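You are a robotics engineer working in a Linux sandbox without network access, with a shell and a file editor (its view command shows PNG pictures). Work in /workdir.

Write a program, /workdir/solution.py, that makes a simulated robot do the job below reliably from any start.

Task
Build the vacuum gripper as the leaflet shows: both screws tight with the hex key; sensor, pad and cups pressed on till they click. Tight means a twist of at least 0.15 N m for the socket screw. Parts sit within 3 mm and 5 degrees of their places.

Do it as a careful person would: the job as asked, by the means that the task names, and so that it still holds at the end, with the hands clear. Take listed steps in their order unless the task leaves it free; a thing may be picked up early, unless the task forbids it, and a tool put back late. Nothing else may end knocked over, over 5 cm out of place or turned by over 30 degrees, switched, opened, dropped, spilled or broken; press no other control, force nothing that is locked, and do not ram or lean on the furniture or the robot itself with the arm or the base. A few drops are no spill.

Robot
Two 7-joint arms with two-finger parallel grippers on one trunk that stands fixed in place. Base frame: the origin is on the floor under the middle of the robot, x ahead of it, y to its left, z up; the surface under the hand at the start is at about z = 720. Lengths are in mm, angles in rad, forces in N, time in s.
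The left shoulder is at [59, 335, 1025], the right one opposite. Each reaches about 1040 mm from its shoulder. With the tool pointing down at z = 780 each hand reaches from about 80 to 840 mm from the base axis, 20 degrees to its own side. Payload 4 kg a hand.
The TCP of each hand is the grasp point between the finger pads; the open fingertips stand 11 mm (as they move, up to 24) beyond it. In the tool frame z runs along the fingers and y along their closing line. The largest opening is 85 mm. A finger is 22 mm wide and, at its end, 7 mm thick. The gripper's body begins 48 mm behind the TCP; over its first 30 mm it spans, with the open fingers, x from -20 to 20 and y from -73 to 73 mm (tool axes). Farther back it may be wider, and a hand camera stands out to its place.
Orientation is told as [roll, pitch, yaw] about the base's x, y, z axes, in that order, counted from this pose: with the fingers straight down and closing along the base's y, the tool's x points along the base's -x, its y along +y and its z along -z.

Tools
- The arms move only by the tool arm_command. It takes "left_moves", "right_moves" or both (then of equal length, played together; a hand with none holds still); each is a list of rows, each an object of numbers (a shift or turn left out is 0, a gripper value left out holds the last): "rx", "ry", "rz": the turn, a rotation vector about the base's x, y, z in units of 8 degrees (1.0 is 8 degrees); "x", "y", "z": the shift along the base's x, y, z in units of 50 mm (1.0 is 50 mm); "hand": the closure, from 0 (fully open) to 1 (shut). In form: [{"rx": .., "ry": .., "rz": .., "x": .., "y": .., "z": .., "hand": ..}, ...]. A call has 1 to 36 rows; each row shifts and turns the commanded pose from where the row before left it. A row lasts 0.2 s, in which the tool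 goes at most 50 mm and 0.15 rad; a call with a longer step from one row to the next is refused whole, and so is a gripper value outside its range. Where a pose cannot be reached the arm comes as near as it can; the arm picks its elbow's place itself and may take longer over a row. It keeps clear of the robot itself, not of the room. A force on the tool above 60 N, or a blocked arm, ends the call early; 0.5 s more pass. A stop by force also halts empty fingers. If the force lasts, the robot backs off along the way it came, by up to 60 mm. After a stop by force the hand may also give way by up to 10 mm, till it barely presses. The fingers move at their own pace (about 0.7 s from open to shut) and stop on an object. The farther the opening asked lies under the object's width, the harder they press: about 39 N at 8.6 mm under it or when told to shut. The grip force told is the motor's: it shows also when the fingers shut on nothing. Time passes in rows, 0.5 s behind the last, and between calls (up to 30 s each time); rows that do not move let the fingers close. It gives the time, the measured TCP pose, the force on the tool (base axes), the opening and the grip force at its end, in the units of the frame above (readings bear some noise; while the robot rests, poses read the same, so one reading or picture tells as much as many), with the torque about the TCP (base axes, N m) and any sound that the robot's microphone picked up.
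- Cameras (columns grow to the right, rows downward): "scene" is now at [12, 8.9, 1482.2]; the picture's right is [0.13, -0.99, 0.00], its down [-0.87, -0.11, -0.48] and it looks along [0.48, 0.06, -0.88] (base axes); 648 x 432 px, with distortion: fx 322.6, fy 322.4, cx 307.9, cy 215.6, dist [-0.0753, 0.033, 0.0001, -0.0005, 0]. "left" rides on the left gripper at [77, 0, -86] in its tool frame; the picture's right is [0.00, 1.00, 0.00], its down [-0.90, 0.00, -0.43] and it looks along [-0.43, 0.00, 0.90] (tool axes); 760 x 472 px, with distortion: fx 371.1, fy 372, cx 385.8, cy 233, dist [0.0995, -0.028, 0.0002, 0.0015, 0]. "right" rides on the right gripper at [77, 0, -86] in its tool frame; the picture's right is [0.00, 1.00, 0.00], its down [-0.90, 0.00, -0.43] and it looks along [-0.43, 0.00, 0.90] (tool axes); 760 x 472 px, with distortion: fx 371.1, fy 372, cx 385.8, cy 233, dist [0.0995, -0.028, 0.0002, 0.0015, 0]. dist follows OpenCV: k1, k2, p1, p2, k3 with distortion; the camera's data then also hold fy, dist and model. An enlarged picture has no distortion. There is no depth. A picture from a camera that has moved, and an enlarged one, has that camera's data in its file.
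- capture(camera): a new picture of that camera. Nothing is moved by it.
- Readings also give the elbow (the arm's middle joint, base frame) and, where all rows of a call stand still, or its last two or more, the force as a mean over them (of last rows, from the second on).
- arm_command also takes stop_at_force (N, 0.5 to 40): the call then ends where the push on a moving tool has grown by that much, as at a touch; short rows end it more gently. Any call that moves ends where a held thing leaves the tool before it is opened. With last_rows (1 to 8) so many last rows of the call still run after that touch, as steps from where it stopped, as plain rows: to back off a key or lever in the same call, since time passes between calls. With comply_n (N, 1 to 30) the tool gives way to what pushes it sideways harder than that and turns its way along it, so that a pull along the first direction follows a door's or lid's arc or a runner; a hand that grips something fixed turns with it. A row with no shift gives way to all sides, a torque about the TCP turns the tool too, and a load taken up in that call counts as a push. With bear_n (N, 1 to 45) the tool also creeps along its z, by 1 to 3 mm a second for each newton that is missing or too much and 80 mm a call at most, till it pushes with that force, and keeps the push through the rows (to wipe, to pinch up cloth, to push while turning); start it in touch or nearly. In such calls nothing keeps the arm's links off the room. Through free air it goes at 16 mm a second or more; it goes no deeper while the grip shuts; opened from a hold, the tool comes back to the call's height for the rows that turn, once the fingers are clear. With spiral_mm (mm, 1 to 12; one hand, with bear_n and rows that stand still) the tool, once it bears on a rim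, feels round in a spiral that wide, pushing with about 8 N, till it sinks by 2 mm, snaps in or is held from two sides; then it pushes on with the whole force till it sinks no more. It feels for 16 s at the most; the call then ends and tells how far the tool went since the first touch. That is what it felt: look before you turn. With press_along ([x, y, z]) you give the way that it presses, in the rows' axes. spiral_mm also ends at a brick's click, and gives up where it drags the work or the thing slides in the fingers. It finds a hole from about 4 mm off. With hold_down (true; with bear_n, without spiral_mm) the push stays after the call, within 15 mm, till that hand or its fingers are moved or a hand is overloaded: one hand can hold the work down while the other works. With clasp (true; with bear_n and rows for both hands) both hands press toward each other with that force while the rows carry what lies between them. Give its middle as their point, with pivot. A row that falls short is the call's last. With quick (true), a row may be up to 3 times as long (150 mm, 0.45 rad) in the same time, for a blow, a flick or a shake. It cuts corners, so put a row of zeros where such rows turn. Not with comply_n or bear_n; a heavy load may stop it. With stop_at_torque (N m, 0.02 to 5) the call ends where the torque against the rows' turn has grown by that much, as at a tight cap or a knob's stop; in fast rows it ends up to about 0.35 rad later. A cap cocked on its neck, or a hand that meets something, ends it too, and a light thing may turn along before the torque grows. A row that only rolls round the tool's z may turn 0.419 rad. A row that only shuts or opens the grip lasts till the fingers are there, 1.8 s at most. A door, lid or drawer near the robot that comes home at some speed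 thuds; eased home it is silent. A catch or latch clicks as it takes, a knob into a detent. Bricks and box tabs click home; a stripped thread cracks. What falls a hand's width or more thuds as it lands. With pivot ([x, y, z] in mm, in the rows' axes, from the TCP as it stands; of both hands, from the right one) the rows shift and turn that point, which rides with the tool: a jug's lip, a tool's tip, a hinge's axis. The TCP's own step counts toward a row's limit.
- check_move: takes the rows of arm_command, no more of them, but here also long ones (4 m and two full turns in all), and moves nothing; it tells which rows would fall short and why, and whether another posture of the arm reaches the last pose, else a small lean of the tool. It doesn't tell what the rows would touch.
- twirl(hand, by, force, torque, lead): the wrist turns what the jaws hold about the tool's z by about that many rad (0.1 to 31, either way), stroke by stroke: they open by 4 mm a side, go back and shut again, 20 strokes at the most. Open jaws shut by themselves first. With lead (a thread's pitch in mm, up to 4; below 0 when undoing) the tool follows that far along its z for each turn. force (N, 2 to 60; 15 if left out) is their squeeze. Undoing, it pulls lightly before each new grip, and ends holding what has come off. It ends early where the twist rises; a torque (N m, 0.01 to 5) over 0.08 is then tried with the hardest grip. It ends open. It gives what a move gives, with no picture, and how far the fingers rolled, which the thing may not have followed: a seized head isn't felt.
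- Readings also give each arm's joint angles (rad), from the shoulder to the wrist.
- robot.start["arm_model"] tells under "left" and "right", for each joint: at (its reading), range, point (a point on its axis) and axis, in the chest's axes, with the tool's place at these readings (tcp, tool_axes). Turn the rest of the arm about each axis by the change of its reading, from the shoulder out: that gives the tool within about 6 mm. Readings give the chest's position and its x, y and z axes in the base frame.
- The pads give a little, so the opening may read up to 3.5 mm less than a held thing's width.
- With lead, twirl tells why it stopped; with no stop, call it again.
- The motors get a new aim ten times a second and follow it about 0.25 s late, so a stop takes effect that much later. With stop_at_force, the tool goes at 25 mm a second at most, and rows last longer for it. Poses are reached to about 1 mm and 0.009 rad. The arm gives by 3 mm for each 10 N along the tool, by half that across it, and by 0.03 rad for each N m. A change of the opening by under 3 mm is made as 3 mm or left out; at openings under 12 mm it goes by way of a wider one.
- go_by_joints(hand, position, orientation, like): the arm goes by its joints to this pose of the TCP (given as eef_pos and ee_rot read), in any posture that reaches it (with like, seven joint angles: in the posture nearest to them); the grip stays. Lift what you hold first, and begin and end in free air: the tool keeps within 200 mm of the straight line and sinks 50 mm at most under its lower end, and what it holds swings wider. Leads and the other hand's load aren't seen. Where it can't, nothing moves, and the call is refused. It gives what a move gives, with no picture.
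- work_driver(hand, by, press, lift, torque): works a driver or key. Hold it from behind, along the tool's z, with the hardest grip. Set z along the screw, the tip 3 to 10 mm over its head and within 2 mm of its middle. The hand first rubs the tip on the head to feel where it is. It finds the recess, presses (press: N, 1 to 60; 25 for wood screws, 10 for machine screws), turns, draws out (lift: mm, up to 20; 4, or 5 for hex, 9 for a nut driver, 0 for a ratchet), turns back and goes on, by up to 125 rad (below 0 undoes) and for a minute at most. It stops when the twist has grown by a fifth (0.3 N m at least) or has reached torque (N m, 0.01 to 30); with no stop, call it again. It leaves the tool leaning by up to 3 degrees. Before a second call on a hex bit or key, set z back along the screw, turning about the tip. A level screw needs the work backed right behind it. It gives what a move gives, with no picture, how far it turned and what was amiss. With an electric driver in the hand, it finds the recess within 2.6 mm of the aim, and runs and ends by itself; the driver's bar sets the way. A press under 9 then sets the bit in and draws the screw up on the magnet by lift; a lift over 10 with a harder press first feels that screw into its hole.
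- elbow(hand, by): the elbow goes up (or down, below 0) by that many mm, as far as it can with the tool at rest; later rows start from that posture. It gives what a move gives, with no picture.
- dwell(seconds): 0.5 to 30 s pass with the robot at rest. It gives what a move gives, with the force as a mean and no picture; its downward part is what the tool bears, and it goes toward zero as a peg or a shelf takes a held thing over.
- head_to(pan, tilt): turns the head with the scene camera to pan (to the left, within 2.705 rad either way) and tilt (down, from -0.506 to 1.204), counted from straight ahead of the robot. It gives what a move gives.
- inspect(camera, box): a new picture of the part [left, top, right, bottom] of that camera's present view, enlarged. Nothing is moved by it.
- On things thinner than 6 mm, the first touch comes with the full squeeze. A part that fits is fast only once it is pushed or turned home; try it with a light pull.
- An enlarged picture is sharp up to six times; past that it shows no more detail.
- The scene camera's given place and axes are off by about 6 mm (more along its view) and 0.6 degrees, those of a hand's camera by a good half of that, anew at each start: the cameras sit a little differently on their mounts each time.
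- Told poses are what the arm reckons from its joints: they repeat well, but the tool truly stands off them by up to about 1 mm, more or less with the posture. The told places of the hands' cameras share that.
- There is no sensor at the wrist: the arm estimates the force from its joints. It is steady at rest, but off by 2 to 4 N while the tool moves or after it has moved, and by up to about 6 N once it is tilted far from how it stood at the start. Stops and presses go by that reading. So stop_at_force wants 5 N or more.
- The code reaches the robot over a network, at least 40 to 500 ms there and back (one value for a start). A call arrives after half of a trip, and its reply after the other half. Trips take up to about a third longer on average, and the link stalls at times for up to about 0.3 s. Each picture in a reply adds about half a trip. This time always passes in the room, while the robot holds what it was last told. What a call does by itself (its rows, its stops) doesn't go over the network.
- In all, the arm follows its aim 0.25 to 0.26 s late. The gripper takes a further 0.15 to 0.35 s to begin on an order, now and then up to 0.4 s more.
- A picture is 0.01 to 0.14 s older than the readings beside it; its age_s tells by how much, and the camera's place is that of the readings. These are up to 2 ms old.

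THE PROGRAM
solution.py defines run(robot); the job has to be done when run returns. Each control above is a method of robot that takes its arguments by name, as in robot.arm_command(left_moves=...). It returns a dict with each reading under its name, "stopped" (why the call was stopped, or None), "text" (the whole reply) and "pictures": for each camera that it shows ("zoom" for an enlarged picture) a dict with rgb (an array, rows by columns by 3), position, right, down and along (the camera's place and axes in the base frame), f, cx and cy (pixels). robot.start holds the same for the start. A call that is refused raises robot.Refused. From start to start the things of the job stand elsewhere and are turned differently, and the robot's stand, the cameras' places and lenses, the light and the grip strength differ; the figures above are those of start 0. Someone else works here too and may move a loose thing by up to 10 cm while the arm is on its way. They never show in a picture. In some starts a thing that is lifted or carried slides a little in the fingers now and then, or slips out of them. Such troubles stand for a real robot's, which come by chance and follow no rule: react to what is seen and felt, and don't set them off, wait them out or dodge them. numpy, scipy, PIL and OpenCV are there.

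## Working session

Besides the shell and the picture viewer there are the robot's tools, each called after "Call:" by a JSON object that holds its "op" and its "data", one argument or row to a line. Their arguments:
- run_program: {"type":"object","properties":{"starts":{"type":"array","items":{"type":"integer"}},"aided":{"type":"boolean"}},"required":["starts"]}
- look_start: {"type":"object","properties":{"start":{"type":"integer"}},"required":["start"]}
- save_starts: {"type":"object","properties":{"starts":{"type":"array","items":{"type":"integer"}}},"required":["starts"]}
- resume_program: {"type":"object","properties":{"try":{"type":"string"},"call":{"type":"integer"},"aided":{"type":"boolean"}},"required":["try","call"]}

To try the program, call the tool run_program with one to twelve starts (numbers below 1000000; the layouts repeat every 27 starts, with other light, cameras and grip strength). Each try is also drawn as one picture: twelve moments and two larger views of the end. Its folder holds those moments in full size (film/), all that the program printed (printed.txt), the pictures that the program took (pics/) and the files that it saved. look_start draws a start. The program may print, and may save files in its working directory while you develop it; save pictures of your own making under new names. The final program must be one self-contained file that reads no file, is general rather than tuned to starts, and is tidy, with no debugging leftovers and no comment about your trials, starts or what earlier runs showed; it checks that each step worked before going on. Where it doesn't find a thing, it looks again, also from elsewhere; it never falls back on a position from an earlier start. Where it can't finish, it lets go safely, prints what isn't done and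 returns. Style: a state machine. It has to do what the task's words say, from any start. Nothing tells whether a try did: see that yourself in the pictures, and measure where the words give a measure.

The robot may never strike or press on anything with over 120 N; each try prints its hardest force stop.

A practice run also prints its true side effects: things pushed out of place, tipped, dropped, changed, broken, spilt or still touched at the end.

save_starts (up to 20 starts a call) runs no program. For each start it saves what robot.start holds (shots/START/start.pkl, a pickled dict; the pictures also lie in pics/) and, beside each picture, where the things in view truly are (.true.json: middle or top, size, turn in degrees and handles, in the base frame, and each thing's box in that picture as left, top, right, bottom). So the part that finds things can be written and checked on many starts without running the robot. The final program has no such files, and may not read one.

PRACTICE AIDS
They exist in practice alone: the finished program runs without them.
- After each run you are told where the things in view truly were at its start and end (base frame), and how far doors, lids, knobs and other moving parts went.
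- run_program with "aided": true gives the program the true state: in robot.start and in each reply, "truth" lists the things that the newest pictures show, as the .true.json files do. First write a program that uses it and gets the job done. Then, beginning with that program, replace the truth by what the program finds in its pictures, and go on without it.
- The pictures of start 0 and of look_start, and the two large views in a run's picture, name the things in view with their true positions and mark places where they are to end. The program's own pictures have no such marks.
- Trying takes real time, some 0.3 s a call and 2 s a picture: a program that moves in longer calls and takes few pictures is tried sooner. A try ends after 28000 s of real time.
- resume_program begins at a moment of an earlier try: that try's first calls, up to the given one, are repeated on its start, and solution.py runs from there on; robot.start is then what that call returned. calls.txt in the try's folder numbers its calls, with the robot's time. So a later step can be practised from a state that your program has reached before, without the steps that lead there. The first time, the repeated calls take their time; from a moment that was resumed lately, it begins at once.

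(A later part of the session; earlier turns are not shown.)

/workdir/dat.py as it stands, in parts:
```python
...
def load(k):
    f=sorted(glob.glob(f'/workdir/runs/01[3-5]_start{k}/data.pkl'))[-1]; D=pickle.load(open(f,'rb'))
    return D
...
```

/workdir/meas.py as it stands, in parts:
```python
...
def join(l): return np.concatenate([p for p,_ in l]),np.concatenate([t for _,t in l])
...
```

```bash
cd /workdir; python3 - <<'E'
import json,glob,numpy as np
P=[]
for k in range(20):
    T=json.load(open(glob.glob(f'shots/{k}/pics/*scene.true.json')[0]))
    if k==0: print(json.dumps(T)[:700])
E
cat runs/014_start1/calls.txt | head -20; ls runs/014_start1 runs/011_start0; grep -n work_driver runs/011_start0/calls.txt | head -3; grep -n -A25 "turned" runs/011_start0/printed.txt | head -60
```

```text
{"time_s": 0.0, "things": [{"name": "flange gasket", "centre": [588.0, -221.0, 736.0], "size": [76.0, 62.0, 4.0], "yaw": -91.0, "tilt": 0, "foot_top_z": [734.0, 738.0], "box": [400, 165, 427, 186]}, {"name": "gripper plate", "centre": [477.0, -8.0, 741.0], "size": [126.0, 122.0, 41.0], "yaw": 65.0, "tilt": 0, "foot_top_z": [720.0, 761.0], "box": [309, 173, 366, 229]}, {"name": "stem spring", "centre": [499.0, 257.0, 728.0], "size": [14.0, 14.0, 16.0], "yaw": 112.0, "tilt": 0, "foot_top_z": [720.0, 736.0], "box": [243, 182, 249, 188]}, {"name": "guide collar", "centre": [550.0, 173.0, 731.0], "size": [18.0, 18.0, 10.0], "yaw": 105.0, "tilt": 0, "foot_top_z": [726.0, 736.0], "box": [274, 170, 
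1 5.6 s arm_command
2 11.3 s arm_command
3 11.5 s inspect
4 11.9 s inspect
5 15.1 s arm_command
6 15.3 s inspect
7 19.4 s arm_command
8 19.7 s inspect
9 21.9 s arm_command
10 22.1 s inspect
11 29.4 s arm_command
12 29.6 s inspect
13 31.8 s arm_command
14 32.0 s inspect
15 35.9 s arm_command
16 36.1 s inspect
17 38.1 s arm_command
18 38.3 s inspect
19 40.7 s arm_command
20 41.1 s inspect
runs/011_start0:
calls.txt
film
film.png
pics
printed.txt
shots.pkl
solution.py

runs/014_start1:
calls.txt
data.pkl
film
film.png
pics
printed.txt
solution.py
98:98 187.2 s work_driver
101:101 235.1 s work_driver
104:104 287.1 s work_driver
1:   >> 317.9 [623.8, -30.8, 896.9] F [0.0, -3.0, -0.8] op 16.0 | ['turned: 3.351', 'stopped: the twist has grown']
2-['stopped', 'text', 'time_s', 'left_eef_pos', 'left_ee_rot', 'left_wrist_force']
3-   >> 329.8 [625.5, -450.4, 840.8] F [-1.7, -0.8, -1.8] op 16.0 | ["stopped in row 10 (right hand): the force on the tool changed by as much as was asked; the commanded pose now lies on the row's li"]
4-grip right 0.5764705882352941 35.9 0.1 [-2.4, -0.9, -3.2] 331.3
5-grip left 1 15.6 39.3 [-0.7, -1.7, 0.1] 345.2
6-grip left 0.6941176470588235 26.1 0.0 [1.9, 0.1, -0.5] 358.0
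7-grip right 1 16.0 39.0 [-1.3, -0.8, -1.6] 370.8
8-   truth [([422.0, -105.0, 847.0], -67.0, 90)]
9-   truth [([645.0, -84.0, 796.0], -149.0, 1)]
10-   >> 385.8 [627.5, -92.8, 807.1] F [1.1, -1.9, 0.5] op 16.0 | ["stopped in row 6 (right hand): the force on the tool changed by as much as was asked; the commanded pose now lies on the row's lin"]
11-   >> 387.4 [627.9, -92.9, 806.7] F [-2.6, -4.0, 11.2] op 16.0 | []
12-   >> 389.1 [628.5, -93.1, 806.2] F [-5.0, -5.8, 20.5] op 16.0 | []
13-   >> 390.7 [628.3, -92.7, 804.5] F [-9.5, -6.9, 29.6] op 16.0 | []
14-   >> 392.4 [628.4, -92.8, 804.1] F [-13.6, -8.7, 40.2] op 16.0 | []
15-grip right 0.7176470588235294 24.2 0.0 [3.4, -5.0, -3.1] 394.5
16-go right [630.6 -96.2 854.9] err [ -3.3   3.1 -26.6] F [-0.1, -1.7, -1.2] None [0.73, 0.878, 0.579, 2.152, 0.49, -0.899, -0.578]
17-   truth [([646.0, -83.0, 783.0], -144.0, 0)]
18-grip left 1 51.5 38.3 [2.0, -0.1, 0.9] 410.5
19-   truth [([644.0, -31.0, 813.0], -89.0, 0)]
20-   >> 422.5 [645.5, -30.7, 828.3] F [0.8, 0.6, 1.3] op 51.5 | ["stopped in row 5 (left hand): the force on the tool changed by as much as was asked; the commanded pose now lies on the row's line"]
21-   >> 424.2 [645.7, -30.6, 828.0] F [-3.2, 2.7, 12.5] op 51.5 | []
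22-   >> 425.8 [645.8, -30.6, 827.9] F [-6.1, 4.5, 20.2] op 51.5 | []
23-   >> 427.5 [645.7, -30.2, 826.7] F [-9.2, 6.4, 29.8] op 51.5 | ['heard: snap']
24-   >> 429.1 [648.8, -32.1, 815.8] F [-4.6, 4.4, 30.4] op 51.1 | []
25-grip left 0.2941176470588235 60.5 0.2 [1.3, -1.1, 0.4] 431.2
26-go left [645.2 -30.6 884.7] err [ -4.    1.7 -25.2] F [1.6, -0.3, -0.4] None [0.585, 1.108, 0.126, 0.6, -0.112, 1.454, -0.005]
```

```bash
cd /workdir; python3 - <<'E'
import json,glob,numpy as np,pickle
L=pickle.load(open('layout_rough.pkl','rb'))
print(type(L), list(L.items())[:2] if isinstance(L,dict) else L[:2])
import cv2
im=np.zeros((700,1100,3),np.uint8)
A=[]
for k in range(20):
    T=json.load(open(glob.glob(f'shots/{k}/pics/*scene.true.json')[0]))['things']
    S=L[k]
    S=S[0] if isinstance(S,tuple) else S
    for t in T: A.append([t['centre'][0]-S[0],t['centre'][1]-S[1]])
A=np.array(A); print(A.min(0),A.max(0))
H,xe,ye=np.histogram2d(A[:,0],A[:,1],[np.arange(-400,301,50),np.arange(-550,551,50)])
print(ye.astype(int))
for x,h in zip(xe,H): print(int(x),' '.join('%2d'%v for v in h))
E
grep -n "work_driver" -B3 -A12 runs/010_start0/solution.py | head -60; grep -n "turned" runs/010_start0/printed.txt
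```

```text
<class 'dict'> [(0, (np.float64(649.0), np.float64(-32.0), np.float64(0.008726646259971648))), (1, (np.float64(589.0), np.float64(16.0), np.float64(0.0)))]
19-    b.go(h,t+Z*30,R,still=2); fine(b,h,t,R); look(t-Z*L,3)
20-    for i in range(3):
21-        t0=time.time()
22:        r=b.upd(robot.work_driver(hand=h,by=90,press=10,lift=5,torque=0.4)); say(r,h); print('real',time.time()-t0, r['right_joint angles'])
23-        look(b.pose(h)[0]-Z*L,3,'socket screw')
24-        p,Rm=b.pose(h); tip=p+Rm[:,2]*L
25-        if 'reached' in r['text'] or 'grown' in r['text']: break
26-    b.save()
6:   >> 187.2 [623.1, -31.3, 895.8] [0.004, -0.003, 1.19] F [0.7, -0.8, -1.7] T [0.17, 0.15, -0.05] op 16.0 38.4 | None | ['turned: 11.24']
9:   >> 236.1 [623.0, -30.4, 897.1] [0.005, -0.004, 0.99] F [1.3, -1.7, -1.0] T [0.37, 0.21, 0.09] op 16.0 38.7 | None | ['turned: 10.21']
12:   >> 290.0 [622.3, -30.0, 895.1] [-0.002, 0.004, 1.428] F [-1.5, -1.7, -2.1] T [0.21, -0.13, -0.17] op 16.0 38.8 | None | ['turned: 12.514']Traceback (most recent call last):
  File "<stdin>", line 11, in <module>
IndexError: invalid index to scalar variable.
```

```bash
cd /workdir; python3 - <<'E'
import json,glob,numpy as np,pickle
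L=pickle.load(open('layout_rough.pkl','rb'))
A=[]
for k in range(20):
    T=json.load(open(glob.glob(f'shots/{k}/pics/*scene.true.json')[0]))['things']
    S=L[k]
    for t in T: A.append([t['centre'][0]-S[0],t['centre'][1]-S[1]])
A=np.array(A); print(A.min(0),A.max(0))
H,xe,ye=np.histogram2d(A[:,0],A[:,1],[np.arange(-400,301,50),np.arange(-550,551,50)])
print('    ',' '.join('%2d'%(v/50) for v in ye))
for x,h in zip(xe,H): print('%4d'%x,' '.join('%2d'%v for v in h))
E
cat runs/010_start0/printed.txt | head -20; cat runs/010_start0/solution.py
```

```text
[-285. -435.] [243. 404.]
     -11 -10 -9 -8 -7 -6 -5 -4 -3 -2 -1  0  1  2  3  4  5  6  7  8  9 10 11
-400  0  0  0  0  0  0  0  0  0  0  0  0  0  0  0  0  0  0  0  0  0  0
-350  0  0  0  0  0  0  0  0  0  0  0  0  0  0  0  0  0  0  0  0  0  0
-300  0  0  0  0  0  0  0  0  0  0  0  0  0  1  0  0  0  0  0  0  0  0
-250  0  0  0  0  0  0  0  0  0  0  0  1  1  5  3  3  0  1  0  0  0  0
-200  0  0  0  0  0  1  1  0  1  3  3  2  4  3  6  3  2  0  1  0  0  0
-150  0  0  0  1  0  1  0  1  2  7  6  4  6  2  3  2  3  3  1  0  0  0
-100  0  0  1  1  2  4  7  7  1  3  5  7  4  2  5  5  1  2  2  0  0  0
 -50  0  0  0  0  0  0  4  2  4  2  2  1  3  4  3  1  1  0  6  0  0  0
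   0  0  0  1  1  2  0  4  1  6  4  0  1  1  3  5  3  2  1  3  1  0  0
  50  0  0  1  2  5  2  5  3  2  2  5  6  4  3  2  5  5  2  5  1  0  0
 100  0  0  0  0  0  0  0  0  0  3  3  3  7  3  5  1  3  0  3  0  0  0
 150  0  0  0  0  0  0  0  0  0  0  0  0  0  0  1  0  3  2  1  0  0  0
 200  0  0  0  0  0  0  0  0  0  0  0  0  0  0  1  1  1  1  0  0  0  0
 250  0  0  0  0  0  0  0  0  0  0  0  0  0  0  0  0  0  0  0  0  0  0
grip right 1 16.0 39.1 [-0.2, -1.7, -0.2] 114.0
   >> 114.0 [625.0, -451.3, 829.7] [0.004, 0.0, 3.135] F [-0.2, -1.7, -0.2] T [0.35, 0.1, -0.13] op 16.0 39.1 | None | []
go right [ 520 -250  815] err [-0.6  0.1 10.8] F [0.1, -0.1, -0.1] stopped in row 10 (right hand): the force on the tool changed by as much as was  [0.059, 0.648, -0.168, 1.74, 0.143, 0.766, -0.293]
   >> 122.4 [519.4, -249.9, 825.8] [-0.002, -0.002, -3.14] F [0.1, -0.1, -0.1] T [0.07, 0.18, 0.01] op 16.0 38.4 | stopped in row 10 (right hand): the force on the tool changed by as much as was asked; the commanded pose now lies on the row's line, as far along as the tool got | ["stopped in row 10 (right hand): the force on the tool changed by as much as was asked; the commanded pose now lies on the row's line, as far along as the tool got"]
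key length below tcp 105.79999999999995
   >> 187.2 [623.1, -31.3, 895.8] [0.004, -0.003, 1.19] F [0.7, -0.8, -1.7] T [0.17, 0.15, -0.05] op 16.0 38.4 | None | ['turned: 11.24']
real 70.0659556388855 [0.485, 0.911, 0.003, 0.908, -0.007, 1.323, -2.431]
   truth [([667.0, -264.0, 731.0], 57.0, 81), ([624.0, -30.0, 775.0], -86.0, 0)]
   >> 236.1 [623.0, -30.4, 897.1] [0.005, -0.004, 0.99] F [1.3, -1.7, -1.0] T [0.37, 0.21, 0.09] op 16.0 38.7 | None | ['turned: 10.21']
real 63.73726797103882 [0.426, 0.92, -0.15, 0.899, 0.117, 1.33, -2.698]
   truth [([667.0, -264.0, 731.0], 57.0, 81), ([624.0, -30.0, 773.0], -38.0, 0)]
   >> 290.0 [622.3, -30.0, 895.1] [-0.002, 0.004, 1.428] F [-1.5, -1.7, -2.1] T [0.21, -0.13, -0.17] op 16.0 38.8 | None | ['turned: 12.514']
real 68.11643433570862 [0.318, 0.96, -0.469, 0.895, 0.393, 1.36, -2.402]
   truth [([667.0, -264.0, 731.0], 57.0, 81), ([624.0, -30.0, 770.0], -13.0, 0)]
import sys,os,time
sys.path.insert(0,'/workdir')
from lib0 import *
def run(robot):
    b=B(robot); h='right'
    b.upd(robot.arm_command(right_moves=[{}]))
    S=np.array([645.2,-30.6,720])
    def look(P,mag,name=None):
        b.zoom(h,mag,pix(b,h,P))
        if name: truth(robot.capture(camera='scene'),name)
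    R=rot(np.pi); k=np.array([625.2,-450.9,829-24+ext(16)])
    b.go(h,[600,-100,920],R); b.go(h,k+Z*80,R,hand=op(36)); b.go(h,k+Z*10,R,still=2); fine(b,h,k,R); say(b.grip(h,1),h)
    b.go(h,k+Z*100,R,v=20,still=2); look(k-Z*0,1.5); 
    p0=b.pose(h)[0]
    b.go(h,[520,-250,930],R); b.go(h,[520,-250,840],R,still=2); say(b.go(h,[520,-250,815],R,v=2,stop_at_force=6),h)
    L=b.pose(h)[0][2]-720; print('key length below tcp',L)
    b.go(h,[520,-250,930],R)
    t=np.array([624.2,-30.6,792+6+L])
    b.go(h,t+Z*30,R,still=2); fine(b,h,t,R); look(t-Z*L,3)
    for i in range(3):
        t0=time.time()
        r=b.upd(robot.work_driver(hand=h,by=90,press=10,lift=5,torque=0.4)); say(r,h); print('real',time.time()-t0, r['right_joint angles'])
        look(b.pose(h)[0]-Z*L,3,'socket screw')
        p,Rm=b.pose(h); tip=p+Rm[:,2]*L
        if 'reached' in r['text'] or 'grown' in r['text']: break
    b.save()
```

Call:
{"op": "run_program", "data": {
  "starts": [1,3],
  "aided": true
}}

```text
start 1: the program ran to its end; ended at 1781 s after 901 calls; force stops 0; side effects: none; picture: runs/015_start1/film.png
truly, at the start (base frame, mm): flange gasket middle [534.0, -188.0, 736.0], turned -92.0 degrees; gripper plate middle [467.0, -116.0, 748.0], turned 65.0 degrees; stem spring middle [632.0, -56.0, 728.0], turned -10.0 degrees; guide collar middle [534.0, 397.0, 725.0], turned -84.0 degrees; stem spring middle [611.0, 154.0, 734.0], turned -121.0 degrees; guide collar middle [604.0, -114.0, 731.0], turned -179.0 degrees; stem spring middle [390.0, 140.0, 728.0], turned -28.0 degrees; guide collar middle [459.0, 47.0, 725.0], turned -109.0 degrees; stem spring middle [701.0, 202.0, 734.0], turned 84.0 degrees; guide collar middle [678.0, 299.0, 731.0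], turned -101.0 degrees; lifting pad middle [698.0, -9.0, 733.0], turned 159.0 degrees; cell sensor middle [670.0, 69.0, 728.0], turned 39.0 degrees; socket screw middle [500.0, -306.0, 725.0], turned 115.0 degrees; socket screw middle [647.0, -89.0, 725.0], turned 62.0 degrees; suction cup middle [609.0, 398.0, 729.0], turned -134.0 degrees; suction cup middle [479.0, 95.0, 729.0], turned 130.0 degrees
truly, at the end (base frame, mm): flange gasket middle [595.0, 20.0, 767.0], turned -90.0 degrees; gripper plate middle [595.0, 18.0, 790.0], turned -90.0 degrees; stem spring middle [645.0, -30.0, 785.0], turned -77.0 degrees; guide collar middle [545.0, -30.0, 798.0], turned -121.0 degrees; stem spring middle [645.0, 70.0, 785.0], turned -125.0 degrees; guide collar middle [644.0, 70.0, 798.0], turned -165.0 degrees; stem spring middle [544.0, 69.0, 785.0], turned -48.0 degrees; guide collar middle [645.0, -30.0, 798.0], turned -123.0 degrees; stem spring middle [545.0, -30.0, 785.0], turned 35.0 degrees; guide collar middle [544.0, 69.0, 798.0], turned 172.0 degrees; lifting pad middle [595.0, 20.0, 803.0], turned 159.0 degrees; cell sensor middle [595.0, -33.0, 782.0], turned 98.0 degrees; socket screw middle [574.0, 20.0, 770.0], turned -161.0 degrees; suction cup middle [545.0, 70.0, 813.0], turned -160.0 degrees; suction cup middle [645.0, -30.0, 813.0], turned 129.0 degrees; suction cup middle [645.0, 70.0, 813.0], turned 4.0 degrees
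[901 1781s] The gripper is built.
calls 901 sim 1781 real 2778 cpu 99

start 3: the program ran to its end; ended at 1968 s after 962 calls; force stops 0; side effects: none; picture: runs/015_start3/film.png
truly, at the start (base frame, mm): flange gasket middle [525.0, -280.0, 736.0], turned -90.0 degrees; gripper plate middle [625.0, -223.0, 750.0], turned 32.0 degrees; stem spring middle [582.0, 91.0, 734.0], turned -19.0 degrees; guide collar middle [712.0, 44.0, 728.0], turned -92.0 degrees; stem spring middle [568.0, 279.0, 728.0], turned -35.0 degrees; guide collar middle [641.0, 30.0, 729.0], turned -177.0 degrees; stem spring middle [506.0, -20.0, 728.0], turned -177.0 degrees; guide collar middle [493.0, -133.0, 725.0], turned -109.0 degrees; stem spring middle [549.0, 126.0, 734.0], turned 153.0 degrees; guide collar middle [587.0, 157.0, 731.0], turned -162.0 degrees; lifting pad middle [723.0, 210.0, 737.0], turned -88.0 degrees; cell sensor middle [484.0, 18.0, 728.0], turned -176.0 degrees; socket screw middle [654.0, -512.0, 725.0], turned -10.0 degrees; socket screw middle [489.0, -370.0, 725.0], turned 172.0 degrees; suction cup middle [373.0, 52.0, 729.0], turned -155.0 degrees; suction cup middle [529.0, 83.0, 735.0], turned 46.0 degrees
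truly, at the end (base frame, mm): flange gasket middle [595.0, -80.0, 767.0], turned -90.0 degrees; gripper plate middle [595.0, -82.0, 790.0], turned -90.0 degrees; stem spring middle [582.0, 91.0, 734.0], turned -19.0 degrees; guide collar middle [712.0, 44.0, 728.0], turned -92.0 degrees; stem spring middle [568.0, 279.0, 728.0], turned -35.0 degrees; guide collar middle [641.0, 30.0, 729.0], turned -177.0 degrees; stem spring middle [506.0, -20.0, 728.0], turned -177.0 degrees; guide collar middle [493.0, -133.0, 725.0], turned -109.0 degrees; stem spring middle [549.0, 126.0, 734.0], turned 153.0 degrees; guide collar middle [587.0, 157.0, 731.0], turned -162.0 degrees; lifting pad middle [723.0, 210.0, 737.0], turned -88.0 degrees; cell sensor middle [484.0, 18.0, 728.0], turned -176.0 degrees; socket screw middle [574.0, -80.0, 777.0], turned -126.0 degrees; suction cup middle [373.0, 52.0, 729.0], turned -155.0 degrees; suction cup middle [529.0, 83.0, 735.0], turned 46.0 degrees; suction cup middle [713.0, -25.0, 729.0], turned -112.0 degrees
[263 481s] pick: the part slipped out of the fingers
[443 853s] tighten: the screw at (21, 0) does not get tight
[500 1182s] tighten: the key has slid in the fingers
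[532 1294s] tighten: the screw at (-21, 0) does not get tight
[562 1346s] tighten: the key has slid in the fingers
[601 1434s] tighten: the screw at (-21, 0) does not get tight
[627 1489s] fetch_key: something is in the way of the fingers at the key
[961 1962s] no key is found
[962 1968s] Not done: sensor at (0, -53), pad, spring at (50, 50), spring at (50, -50), spring at (-50, 50), spring at (-50, -50), collar at (50, 50), collar at (50, -50), collar at (-50, 50), collar at (-50, -50), cup at (50, 50), cup at (50, -50), cup at (-50, 50), cup at (-50, -50), tightening the screw at (-21, 0)
calls 962 sim 1968 real 2540 cpu 159
```

```bash
cd /workdir; wc runs/015*/log.txt; du -sh runs/015*; df -h . | tail -1; awk '$1>=215 && $1<=450' runs/015_start3/log.txt | cut -c1-260 | grep -v " go " | head -150
```

```text
  1088  17725 106508 runs/015_start1/log.txt
   918  15521  92555 runs/015_start3/log.txt
  2006  33246 199063 total
84M	runs/015_start1
134M	runs/015_start3
/dev/vda        252G  2.7G   79G   4% /
 216  381.5       recognise spring [v212 v216] [569.  280.8 728. ] -> <568.2 280.0 720.0 t0@-67 y-0> 0.82
 216  381.5     locate L spring [569.  280.8 728. ] -> <568.2 280.0 720.0 t0@-67 y-0> err[0.2 1.  0. ] tilt0 
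 222  390.3       recognise spring [v219 v222] [551.  125.  735.6] -> <549.7 126.5 726.3 t2@-147 y-0> 0.74
 222  390.3     locate L spring [551.  125.  735.6] -> <549.7 126.5 726.3 t2@-147 y-0> err[0.5 0.4 0.3] tilt0 
 228  397.6       recognise spring [v225 v228] [504.2 -19.9 728. ] -> <506.3 -19.4 720.0 t0@-57 y-0> 0.73
 228  397.6     locate L spring [504.2 -19.9 728. ] -> <506.3 -19.4 720.0 t0@-57 y-0> err[0.3 0.6 0. ] tilt0 
 234  406.2       recognise spring [v231 v234] [582.2  94.1 734.4] -> <581.7 91.1 726.0 t0@-56 y0> 0.75
 234  406.2     locate L spring [582.2  94.1 734.4] -> <581.7 91.1 726.0 t0@-56 y0> err[-0.3  0.1  0. ] tilt0 
 234  406.2 = survey choose 
 234  406.2 choose 
 234  406.2   plan  [left right] gasket[ 524.  -280.6  735.9] [[<593.7 -80.7 769.5 t0@0 y0> 0.00] [<593.7 -80.7 771.5 t0@0 y0> 0.40]] -> [3.11 (right at <524.0 -280.6 733.9 t0@30 y0> tool <524.1 -280.5 746.9 t180@-150 y0> w76 way1) (right at <593.7 -80.7 769.5
 234  406.2 = choose pick 
 234  406.2 pick 
 234  406.2   pick R gasket[ 524.  -280.6  735.9] (right at <524.0 -280.6 733.9 t0@30 y0> tool <524.1 -280.5 746.9 t180@-150 y0> w76 way1)
 238  414.3     refit gasket 1.00 moved [-0.1  0.2  0.1] turned0.1 err[-1.1 -0.4  0.1] tilt0
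 239  417.5     feel right <524.0 -280.3 747.0 t180@-151 y0> step=5 -> -0.51 at[ 523.4 -280.9  746.5] F[ 0.4 -0.9 -0.8] op85.1 
 241  420.0     settle right <524.0 -280.3 747.0 t180@-151 y0> 0.70 -> None off[-0.3  0.3 -0.5] 
 242  421.2     set_width right 72.50 -> None op75.9 gf13.0 F[ 0.7  0.  -1.1] 
 244  424.8 = pick insert 
 244  424.8 insert 
 244  424.8   insert R gasket
 244  424.8     hover R [[<593.7 -80.7 769.5 t0@0 y0> 0.00] [<593.7 -80.7 771.5 t0@0 y0> 0.40]] 29.50
 247  429.6         refit gasket 0.72 moved [ 1.  -0.3  0.2] turned1.5 err[ 0.8 -0.6  0.4] tilt0
 247  429.6       measure_grip R -> 1.56 <1.2 0.3 12.2 t179@-8 y0> gasket[594.8 -80.6 802.4] op75.90 err[ 0.8 -0.6  0.4] tilt0 
 247  429.6     = hover (right at <593.7 -80.7 769.5 t0@0 y0> tool <593.4 -80.7 781.9 t180@93 y0> w76 way1) 
 248  429.6     measure_work R -> None <594.1 -80.5 769.2 t0@0 y0> 
 249  432.3     feel right <592.6 -80.2 792.2 t179@8 y0> step=5 -> -0.23 at[592.3 -79.8 792. ] F[-0.9 -1.1 -2. ] op75.9 
 252  436.2     settle right <592.6 -80.2 792.2 t179@8 y0> 0.35 -> None off[-0.3 -0.2 -0.2] 
 253  437.8     feel right <592.6 -80.2 781.7 t179@8 y0> step=3 -> 0.18 at[592.9 -80.8 781.9] F[ 1.1 -1.  -1.3] op75.9 
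 254  439.1       set_width right 85.00 -> None op85.1 gf0.1 F[ 0.6 -1.  -1.3] 
 255  441.3     let_go R -> None  
 255  441.3 = insert check 
 255  441.3 check 
 257  442.6     refit gasket 0.88 moved [ 0.4 -0.4  0.6] turned1.4 err[-0.5 -1.   0.6] tilt0
 257  442.6   sits_right  R gasket[594.1 -80.5 767. ] gasket None -> True  
 257  442.6 = check tick_off 
 257  442.6 choose 
 257  442.6   will_be_shut_in  pad[723.5 210.8 736.9] -> False  
 257  442.6     plan  [left right] sensor[484.4  18.4 728.1] [] -> [4.00 (right at <501.3 19.7 728.1 t90@-176 y4> tool <470.3 17.4 746.4 t180@4 y4> w16 way1) (right at <373.4 194.7 728.8 t90@-120 y-120> tool <357.9 167.8 747.3 t180@-120 y60> w16 way1)]  
 257  442.6     plan  [left right] sensor[484.4  18.4 728.1] [] -> [4.00 (right at <501.3 19.7 728.1 t90@-176 y4> tool <470.3 17.4 746.4 t180@4 y4> w16 way1) (right at <373.4 194.7 728.8 t90@-120 y-120> tool <357.9 167.8 747.3 t180@-120 y60> w16 way1)]  
 257  442.6   will_be_shut_in  sensor[484.4  18.4 728.1] -> False  cpu1.3
 257  442.6   will_be_shut_in  screw[ 488.8 -370.5  725.8] -> False  
 257  442.6   will_be_shut_in  screw[ 653.7 -513.2  725.6] -> False  
 257  442.6     plan  [left right] collar[ 492.1 -133.8  725. ] [] -> [3.36 (left at <492.1 -133.8 720.0 t0@0 y145> tool <492.1 -133.8 745.9 t180@0 y-35> w18 way1) (left at <405.2 -100.0 721.0 t0@0 y135> tool <405.2 -100.0 746.9 t180@0 y-45> w18 way1)]  
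 257  442.6     plan  [left right] collar[ 492.1 -133.8  725. ] [] -> [3.36 (left at <492.1 -133.8 720.0 t0@0 y145> tool <492.1 -133.8 745.9 t180@0 y-35> w18 way1) (left at <405.2 -100.0 721.0 t0@0 y135> tool <405.2 -100.0 746.9 t180@0 y-45> w18 way1)]  
 257  442.6   will_be_shut_in  collar[ 492.1 -133.8  725. ] -> False  
 257  442.6     plan  [left right] collar[640.4  28.9 728.7] [] -> [4.11 (right at <640.6 31.4 724.3 t30@-93 y-93> tool <640.0 20.0 749.2 t177@87 y87> w18 way1) (right at <385.2 -100.0 721.0 t0@0 y-150> tool <387.3 -98.9 748.2 t153@-150 y30> w18 way1)]  
 257  442.6     plan  [left right] collar[640.4  28.9 728.7] [] -> [4.11 (right at <640.6 31.4 724.3 t30@-93 y-93> tool <640.0 20.0 749.2 t177@87 y87> w18 way1) (right at <385.2 -100.0 721.0 t0@0 y-150> tool <387.3 -98.9 748.2 t153@-150 y30> w18 way1)]  
 257  442.6   will_be_shut_in  collar[640.4  28.9 728.7] -> False  
 257  442.6   will_be_shut_in  collar[710.7  43.  728.1] -> False  
 257  442.6   will_be_shut_in  collar[587.5 157.4 731. ] -> False  
 257  442.6     plan  [left right] cup[713.1 -24.5 729.4] [] -> [3.05 (right at <713.1 -24.5 720.0 t0@0 y-151> tool <710.6 -25.9 752.4 t171@29 y29> w20 way1) (right at <384.9 160.0 721.0 t0@0 y-120> tool <383.5 157.5 753.4 t171@60 y60> w20 way1)]  cpu1.1
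 257  442.6     plan  [left right] cup[713.1 -24.5 729.4] [] -> [3.05 (right at <713.1 -24.5 720.0 t0@0 y-151> tool <710.6 -25.9 752.4 t171@29 y29> w20 way1) (right at <384.9 160.0 721.0 t0@0 y-120> tool <383.5 157.5 753.4 t171@60 y60> w20 way1)]  
 257  442.6   will_be_shut_in  cup[713.1 -24.5 729.4] -> False  cpu1.7
 257  442.6     plan  [left right] cup[550.2 -53.  737.4] [] -> [3.28 (left at <550.2 -53.0 728.0 t0@0 y172> tool <543.0 -52.0 759.7 t171@-8 y-8> w20 way1) (left at <405.2 -100.0 721.0 t0@0 y135> tool <400.1 -94.8 752.7 t171@-45 y-45> w20 way1)]  cpu1.4
 257  442.6     plan  [left right] cup[550.2 -53.  737.4] [] -> [7.23 (left at <550.2 -53.0 728.0 t0@0 y22> tool <532.1 -60.4 755.7 t144@22 y-158> w20 way3) (left at <384.9 160.0 721.0 t0@0 y150> tool <401.9 150.2 748.7 t144@150 y-30> w20 way1)]  cpu21.3
 257  442.6   will_be_shut_in  cup[550.2 -53.  737.4] -> True  cpu22.7
 257  442.6   plan  [left right] cup[550.2 -53.  737.4] [] -> [3.30 (right at <550.2 -53.0 728.0 t0@0 y172> tool <543.0 -52.0 759.7 t171@-8 y-8> w20 way1) (right at <384.9 160.0 721.0 t0@0 y-120> tool <381.3 153.6 752.7 t171@60 y60> w20 way1)]  cpu1.0
 257  442.6 = choose pick 
 257  442.6 pick 
 257  442.6   pick R cup[550.2 -53.  737.4] (right at <550.2 -53.0 728.0 t0@0 y172> tool <543.0 -52.0 759.7 t171@-8 y-8> w20 way1)
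 260  474.5     refit cup 0.88 moved [-1.1 -0.6  0.1] turned0.0 err[  20.1 -136.6    2.4] tilt0
 261  477.7     feel right <541.9 -52.6 759.8 t171@-8 y-8> step=5 -> -0.03 at[542.2 -53.4 759.8] F[ 0.2 -2.  -1.2] op28.7 
 262  478.9     settle right <541.9 -52.6 759.8 t171@-8 y-8> 0.70 -> None off[0.2 0.2 0.1] 
 263  480.9          . arm_command {} stopped in row 1 (right hand): the held thing left the tool; the commanded pose is now the measured one [542.1 -52.4 760.2] F [ 0.2 -2.7 -0.8]
 263  480.9     !! set_width Dropped the part slipped out of the fingers
 263  480.9   !! pick Dropped the part slipped out of the fingers
 263  480.9 !! pick Dropped the part slipped out of the fingers
 263  480.9 PRINT pick: the part slipped out of the fingers
 263  480.9 recover 
 263  480.9 = recover choose 
 263  480.9 choose 
 263  480.9   make_sure  cup[550.2 -53.  737.4]
 269  488.6       recognise cup [v266 v269] [550.2 -53.  737.4] -> None 0.00
 269  488.6     locate R cup [550.2 -53.  737.4] cup[550.2 -53.  737.4] -> None  
 269  488.6     search  [cup] [550.2 -53.  737.4] 140
 284  507.9       scan 5 views
 284  507.9       sightings cup list5  False -> list5 0.49[558.3 -20.8 738.8] 0.46[ 532.1 -200.6  730.5] 0.33[465.2 -25.9 729. ] 0.30[ 414.2 -214.6  729. ] 0.23[ 461.9 -156.7  729. ] cpu1.8
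 290  517.4         recognise cup [v287 v290] [558.3 -20.8 738.8] -> None 0.00
 290  517.4       locate R cup [558.3 -20.8 738.8] -> None  
 296  525.0         recognise cup [v293 v296] [ 532.1 -200.6  730.5] -> None 0.00
 296  525.0       locate R cup [ 532.1 -200.6  730.5] -> None  cpu1.0
 302  534.3         recognise cup [v299 v302] [465.2 -25.9 729. ] -> None 0.00
 302  534.3       locate R cup [465.2 -25.9 729. ] -> None  
 308  545.0         recognise cup [v305 v308] [ 414.2 -214.6  729. ] -> None 0.00
 308  545.0       locate R cup [ 414.2 -214.6  729. ] -> None  cpu1.0
 308  545.0 = choose choose 
 308  545.0 choose 
 308  545.0   will_be_shut_in  pad[723.5 210.8 736.9] -> False  
 308  545.0     plan  [left right] sensor[484.4  18.4 728.1] [] -> [4.00 (right at <501.3 19.7 728.1 t90@-176 y4> tool <470.3 17.4 746.4 t180@4 y4> w16 way1) (right at <373.4 194.7 728.8 t90@-120 y-120> tool <357.9 167.8 747.3 t180@-120 y60> w16 way1)]  
 308  545.0     plan  [left right] sensor[484.4  18.4 728.1] [] -> [4.00 (right at <501.3 19.7 728.1 t90@-176 y4> tool <470.3 17.4 746.4 t180@4 y4> w16 way1) (right at <373.4 194.7 728.8 t90@-120 y-120> tool <357.9 167.8 747.3 t180@-120 y60> w16 way1)]  
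 308  545.0   will_be_shut_in  sensor[484.4  18.4 728.1] -> False  cpu1.0
 308  545.0   will_be_shut_in  screw[ 488.8 -370.5  725.8] -> False  
 308  545.0   will_be_shut_in  screw[ 653.7 -513.2  725.6] -> False  
 308  545.0     plan  [left right] collar[ 492.1 -133.8  725. ] [] -> [3.36 (left at <492.1 -133.8 720.0 t0@0 y145> tool <492.1 -133.8 745.9 t180@0 y-35> w18 way1) (left at <405.2 -100.0 721.0 t0@0 y135> tool <405.2 -100.0 746.9 t180@0 y-45> w18 way1)]  
 308  545.0     plan  [left right] collar[ 492.1 -133.8  725. ] [] -> [3.36 (left at <492.1 -133.8 720.0 t0@0 y145> tool <492.1 -133.8 745.9 t180@0 y-35> w18 way1) (left at <405.2 -100.0 721.0 t0@0 y135> tool <405.2 -100.0 746.9 t180@0 y-45> w18 way1)]  
 308  545.0   will_be_shut_in  collar[ 492.1 -133.8  725. ] -> False  
 308  545.0     plan  [left right] collar[640.4  28.9 728.7] [] -> [4.11 (right at <640.6 31.4 724.3 t30@-93 y-93> tool <640.0 20.0 749.2 t177@87 y87> w18 way1) (right at <385.2 -100.0 721.0 t0@0 y-150> tool <387.3 -98.9 748.2 t153@-150 y30> w18 way1)]  
 308  545.0     plan  [left right] collar[640.4  28.9 728.7] [] -> [4.11 (right at <640.6 31.4 724.3 t30@-93 y-93> tool <640.0 20.0 749.2 t177@87 y87> w18 way1) (right at <385.2 -100.0 721.0 t0@0 y-150> tool <387.3 -98.9 748.2 t153@-150 y30> w18 way1)]  
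 308  545.0   will_be_shut_in  collar[640.4  28.9 728.7] -> False  
 308  545.0   will_be_shut_in  collar[710.7  43.  728.1] -> False  
 308  545.0   will_be_shut_in  collar[587.5 157.4 731. ] -> False  
 308  545.0     plan  [left right] cup[713.1 -24.5 729.4] [] -> [3.05 (right at <713.1 -24.5 720.0 t0@0 y-151> tool <710.6 -25.9 752.4 t171@29 y29> w20 way1) (right at <384.9 160.0 721.0 t0@0 y-120> tool <383.5 157.5 753.4 t171@60 y60> w20 way1)]  
 308  545.0     plan  [left right] cup[713.1 -24.5 729.4] [] -> [3.05 (right at <713.1 -24.5 720.0 t0@0 y-151> tool <710.6 -25.9 752.4 t171@29 y29> w20 way1) (right at <384.9 160.0 721.0 t0@0 y-120> tool <383.5 157.5 753.4 t171@60 y60> w20 way1)]  
 308  545.0   will_be_shut_in  cup[713.1 -24.5 729.4] -> False  cpu1.2
 308  545.0   will_be_shut_in  cup[529.4  83.5 735.4] -> False  
 308  545.0   will_be_shut_in  cup[373.2  52.1 729.4] -> False  
 308  545.0   will_be_shut_in  spring[568.2 280.  728. ] -> False  
 308  545.0   will_be_shut_in  spring[549.5 126.4 734.3] -> False  
 308  545.0     plan  [left right] spring[506.3 -19.4 728. ] [] -> [3.00 (left at <506.3 -19.4 720.0 t0@0 y138> tool <506.3 -19.4 746.4 t180@0 y-42> w14 way1) (left at <385.2 -100.0 721.0 t0@0 y120> tool <385.2 -100.0 747.4 t180@0 y-60> w14 way1)]  
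 308  545.0     plan  [left right] spring[506.3 -19.4 728. ] [] -> [3.09 (left at <506.3 -19.4 720.0 t0@0 y153> tool <506.3 -19.4 746.4 t180@0 y-27> w14 way1) (left at <385.2 -100.0 721.0 t0@0 y120> tool <385.2 -100.0 747.4 t180@0 y-60> w14 way1)]  
 308  545.0   will_be_shut_in  spring[506.3 -19.4 728. ] -> False  
 308  545.0   will_be_shut_in  spring[581.7  91.1 734. ] -> False  
 308  545.0   plan  [left right] plate[ 622.3 -224.7  750.1] [[<594.1 -80.5 769.7 t0@0 y0> 0.00]] -> [4.00 (right at <622.2 -227.3 729.7 t7@88 y123> tool <622.4 -223.0 763.3 t173@-92 y62> w18 way1) (right at <594.1 -80.5 769.7 t0@0 y0> tool <594.1 -80.5 803.6 
 308  545.0 = choose pick 
 308  545.0 pick 
 308  545.0   pick R plate[ 622.3 -224.7  750.1] (right at <622.2 -227.3 729.7 t7@88 y123> tool <622.4 -223.0 763.3 t173@-92 y62> w18 way1)
 311  558.3     refit plate 0.66 moved [0.1 0.9 0.7] turned0.2 err[-2.6 -0.8  0.8] tilt7
 312  561.3     feel right <622.5 -222.1 764.1 t173@-91 y62> step=5 -> 0.21 at[ 622.4 -221.4  764.2] F[ 0.6 -1.1 -1.2] op27.1 
 312  561.3     settle right <622.5 -222.1 764.1 t173@-91 y62> 0.70 -> None off[-0.1  0.7  0.1] 
 313  562.7     set_width right 9.00 -> None op18.2 gf28.5 F[ 0.1 -1.2 -1.5] 
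 315  565.5 = pick insert 
 315  565.5 insert 
 315  565.5   insert R plate
 315  565.5     hover R [[<594.1 -80.5 769.7 t0@0 y0> 0.00]] 29.30
 318  571.6         refit plate 0.63 moved [-0.  -0.9  0.2] turned0.9 err[-0.4  1.7 -0.1] tilt1
 318  571.6       measure_grip R -> 1.87 <0.5 0.6 33.8 t179@-149 y-60> plate[593.6 -81.3 819.9] op18.20 err[-0.4  1.7 -0.1] tilt1 
 318  571.6     = hover (right at <594.1 -80.5 769.7 t0@0 y0> tool <594.4 -81.0 803.8 t180@149 y-60> w18 way1) 
 319  571.6     measure_work R -> None <593.7 -80.7 769.2 t0@0 y0> 
 320  574.1     feel right <594.0 -80.5 813.8 t179@89 y-60> step=5 -> -0.22 at[594.2 -81.3 813.6] F[ 0.9 -1.5 -3.3] op18.2 
 323  577.7     settle right <594.0 -80.5 813.8 t179@89 y-60> 0.35 -> None off[0.6 0.5 0.1] 
 324  579.3     feel right <594.0 -80.5 803.5 t179@89 y-60> step=3 -> 0.36 at[594.1 -80.8 803.9] F[ 2.4 -1.4 -3.3] op18.2 
 325  580.6       set_width right 27.00 -> None op27.1 gf0.1 F[-0.2 -1.3 -1.1] 
 326  582.2     let_go R -> None  
 326  582.2 = insert check 
 326  582.2 check 
 328  583.5     refit plate 0.70 moved [ 0.1 -0.5  0.4] turned0.3 err[-0.2  0.9  0.1] tilt0
 328  583.5   sits_right  R plate[593.7 -80.7 789.7] plate None -> True  
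 328  583.5 = check tick_off 
 328  583.5 choose 
 328  583.5   plan  [left right] screw[ 488.8 -370.5  725.8] [[<614.7 -80.6 763.5 t0@0 y0> 0.00] [<614.7 -80.6 767.0 t0@0 y0> 0.40] [<614.7 -80.6 770.0 t0@0 y0> 0.80]] -> [9.75 (right at <483.6 -356.6 723.4 t81@-70 y110> tool <492.5 -380.6 746.1 t180@-70 y-70>
 328  583.5   plan  [left right] screw[ 653.7 -513.2  725.6] [[<614.7 -80.6 763.5 t0@0 y0> 0.00] [<614.7 -80.6 767.0 t0@0 y0> 0.40] [<614.7 -80.6 770.0 t0@0 y0> 0.80]] -> [9.59 (right at <668.2 -515.8 723.0 t80@170 y170> tool <646.6 -511.9 748.1 t170@170 y-10>
 328  583.5 = choose pick 
 328  583.5 pick 
 328  583.5   pick R screw[ 653.7 -513.2  725.6] (right at <668.2 -515.8 723.0 t80@170 y170> tool <646.6 -511.9 748.1 t170@170 y-10> w13 way1)
 331  591.4     refit screw 0.94 moved [-0.1  0.7 -0. ] turned0.9 err[-0.4 -0.4  0.5] tilt81
 332  594.7     feel right <646.4 -511.3 748.0 t170@170 y-9> step=5 -> -0.98 at[ 647.3 -511.   746.9] F[ 0.2 -0.8 -0.8] op22.1 
 334  597.0     settle right <646.4 -511.3 748.0 t170@170 y-9> 0.70 -> None off[-0.   0.2  0.5] 
 335  598.4     set_width right 4.00 -> None op13.2 gf26.7 F[-0.5 -1.6 -1. ] 
 337  601.2 = pick lay_down 
```

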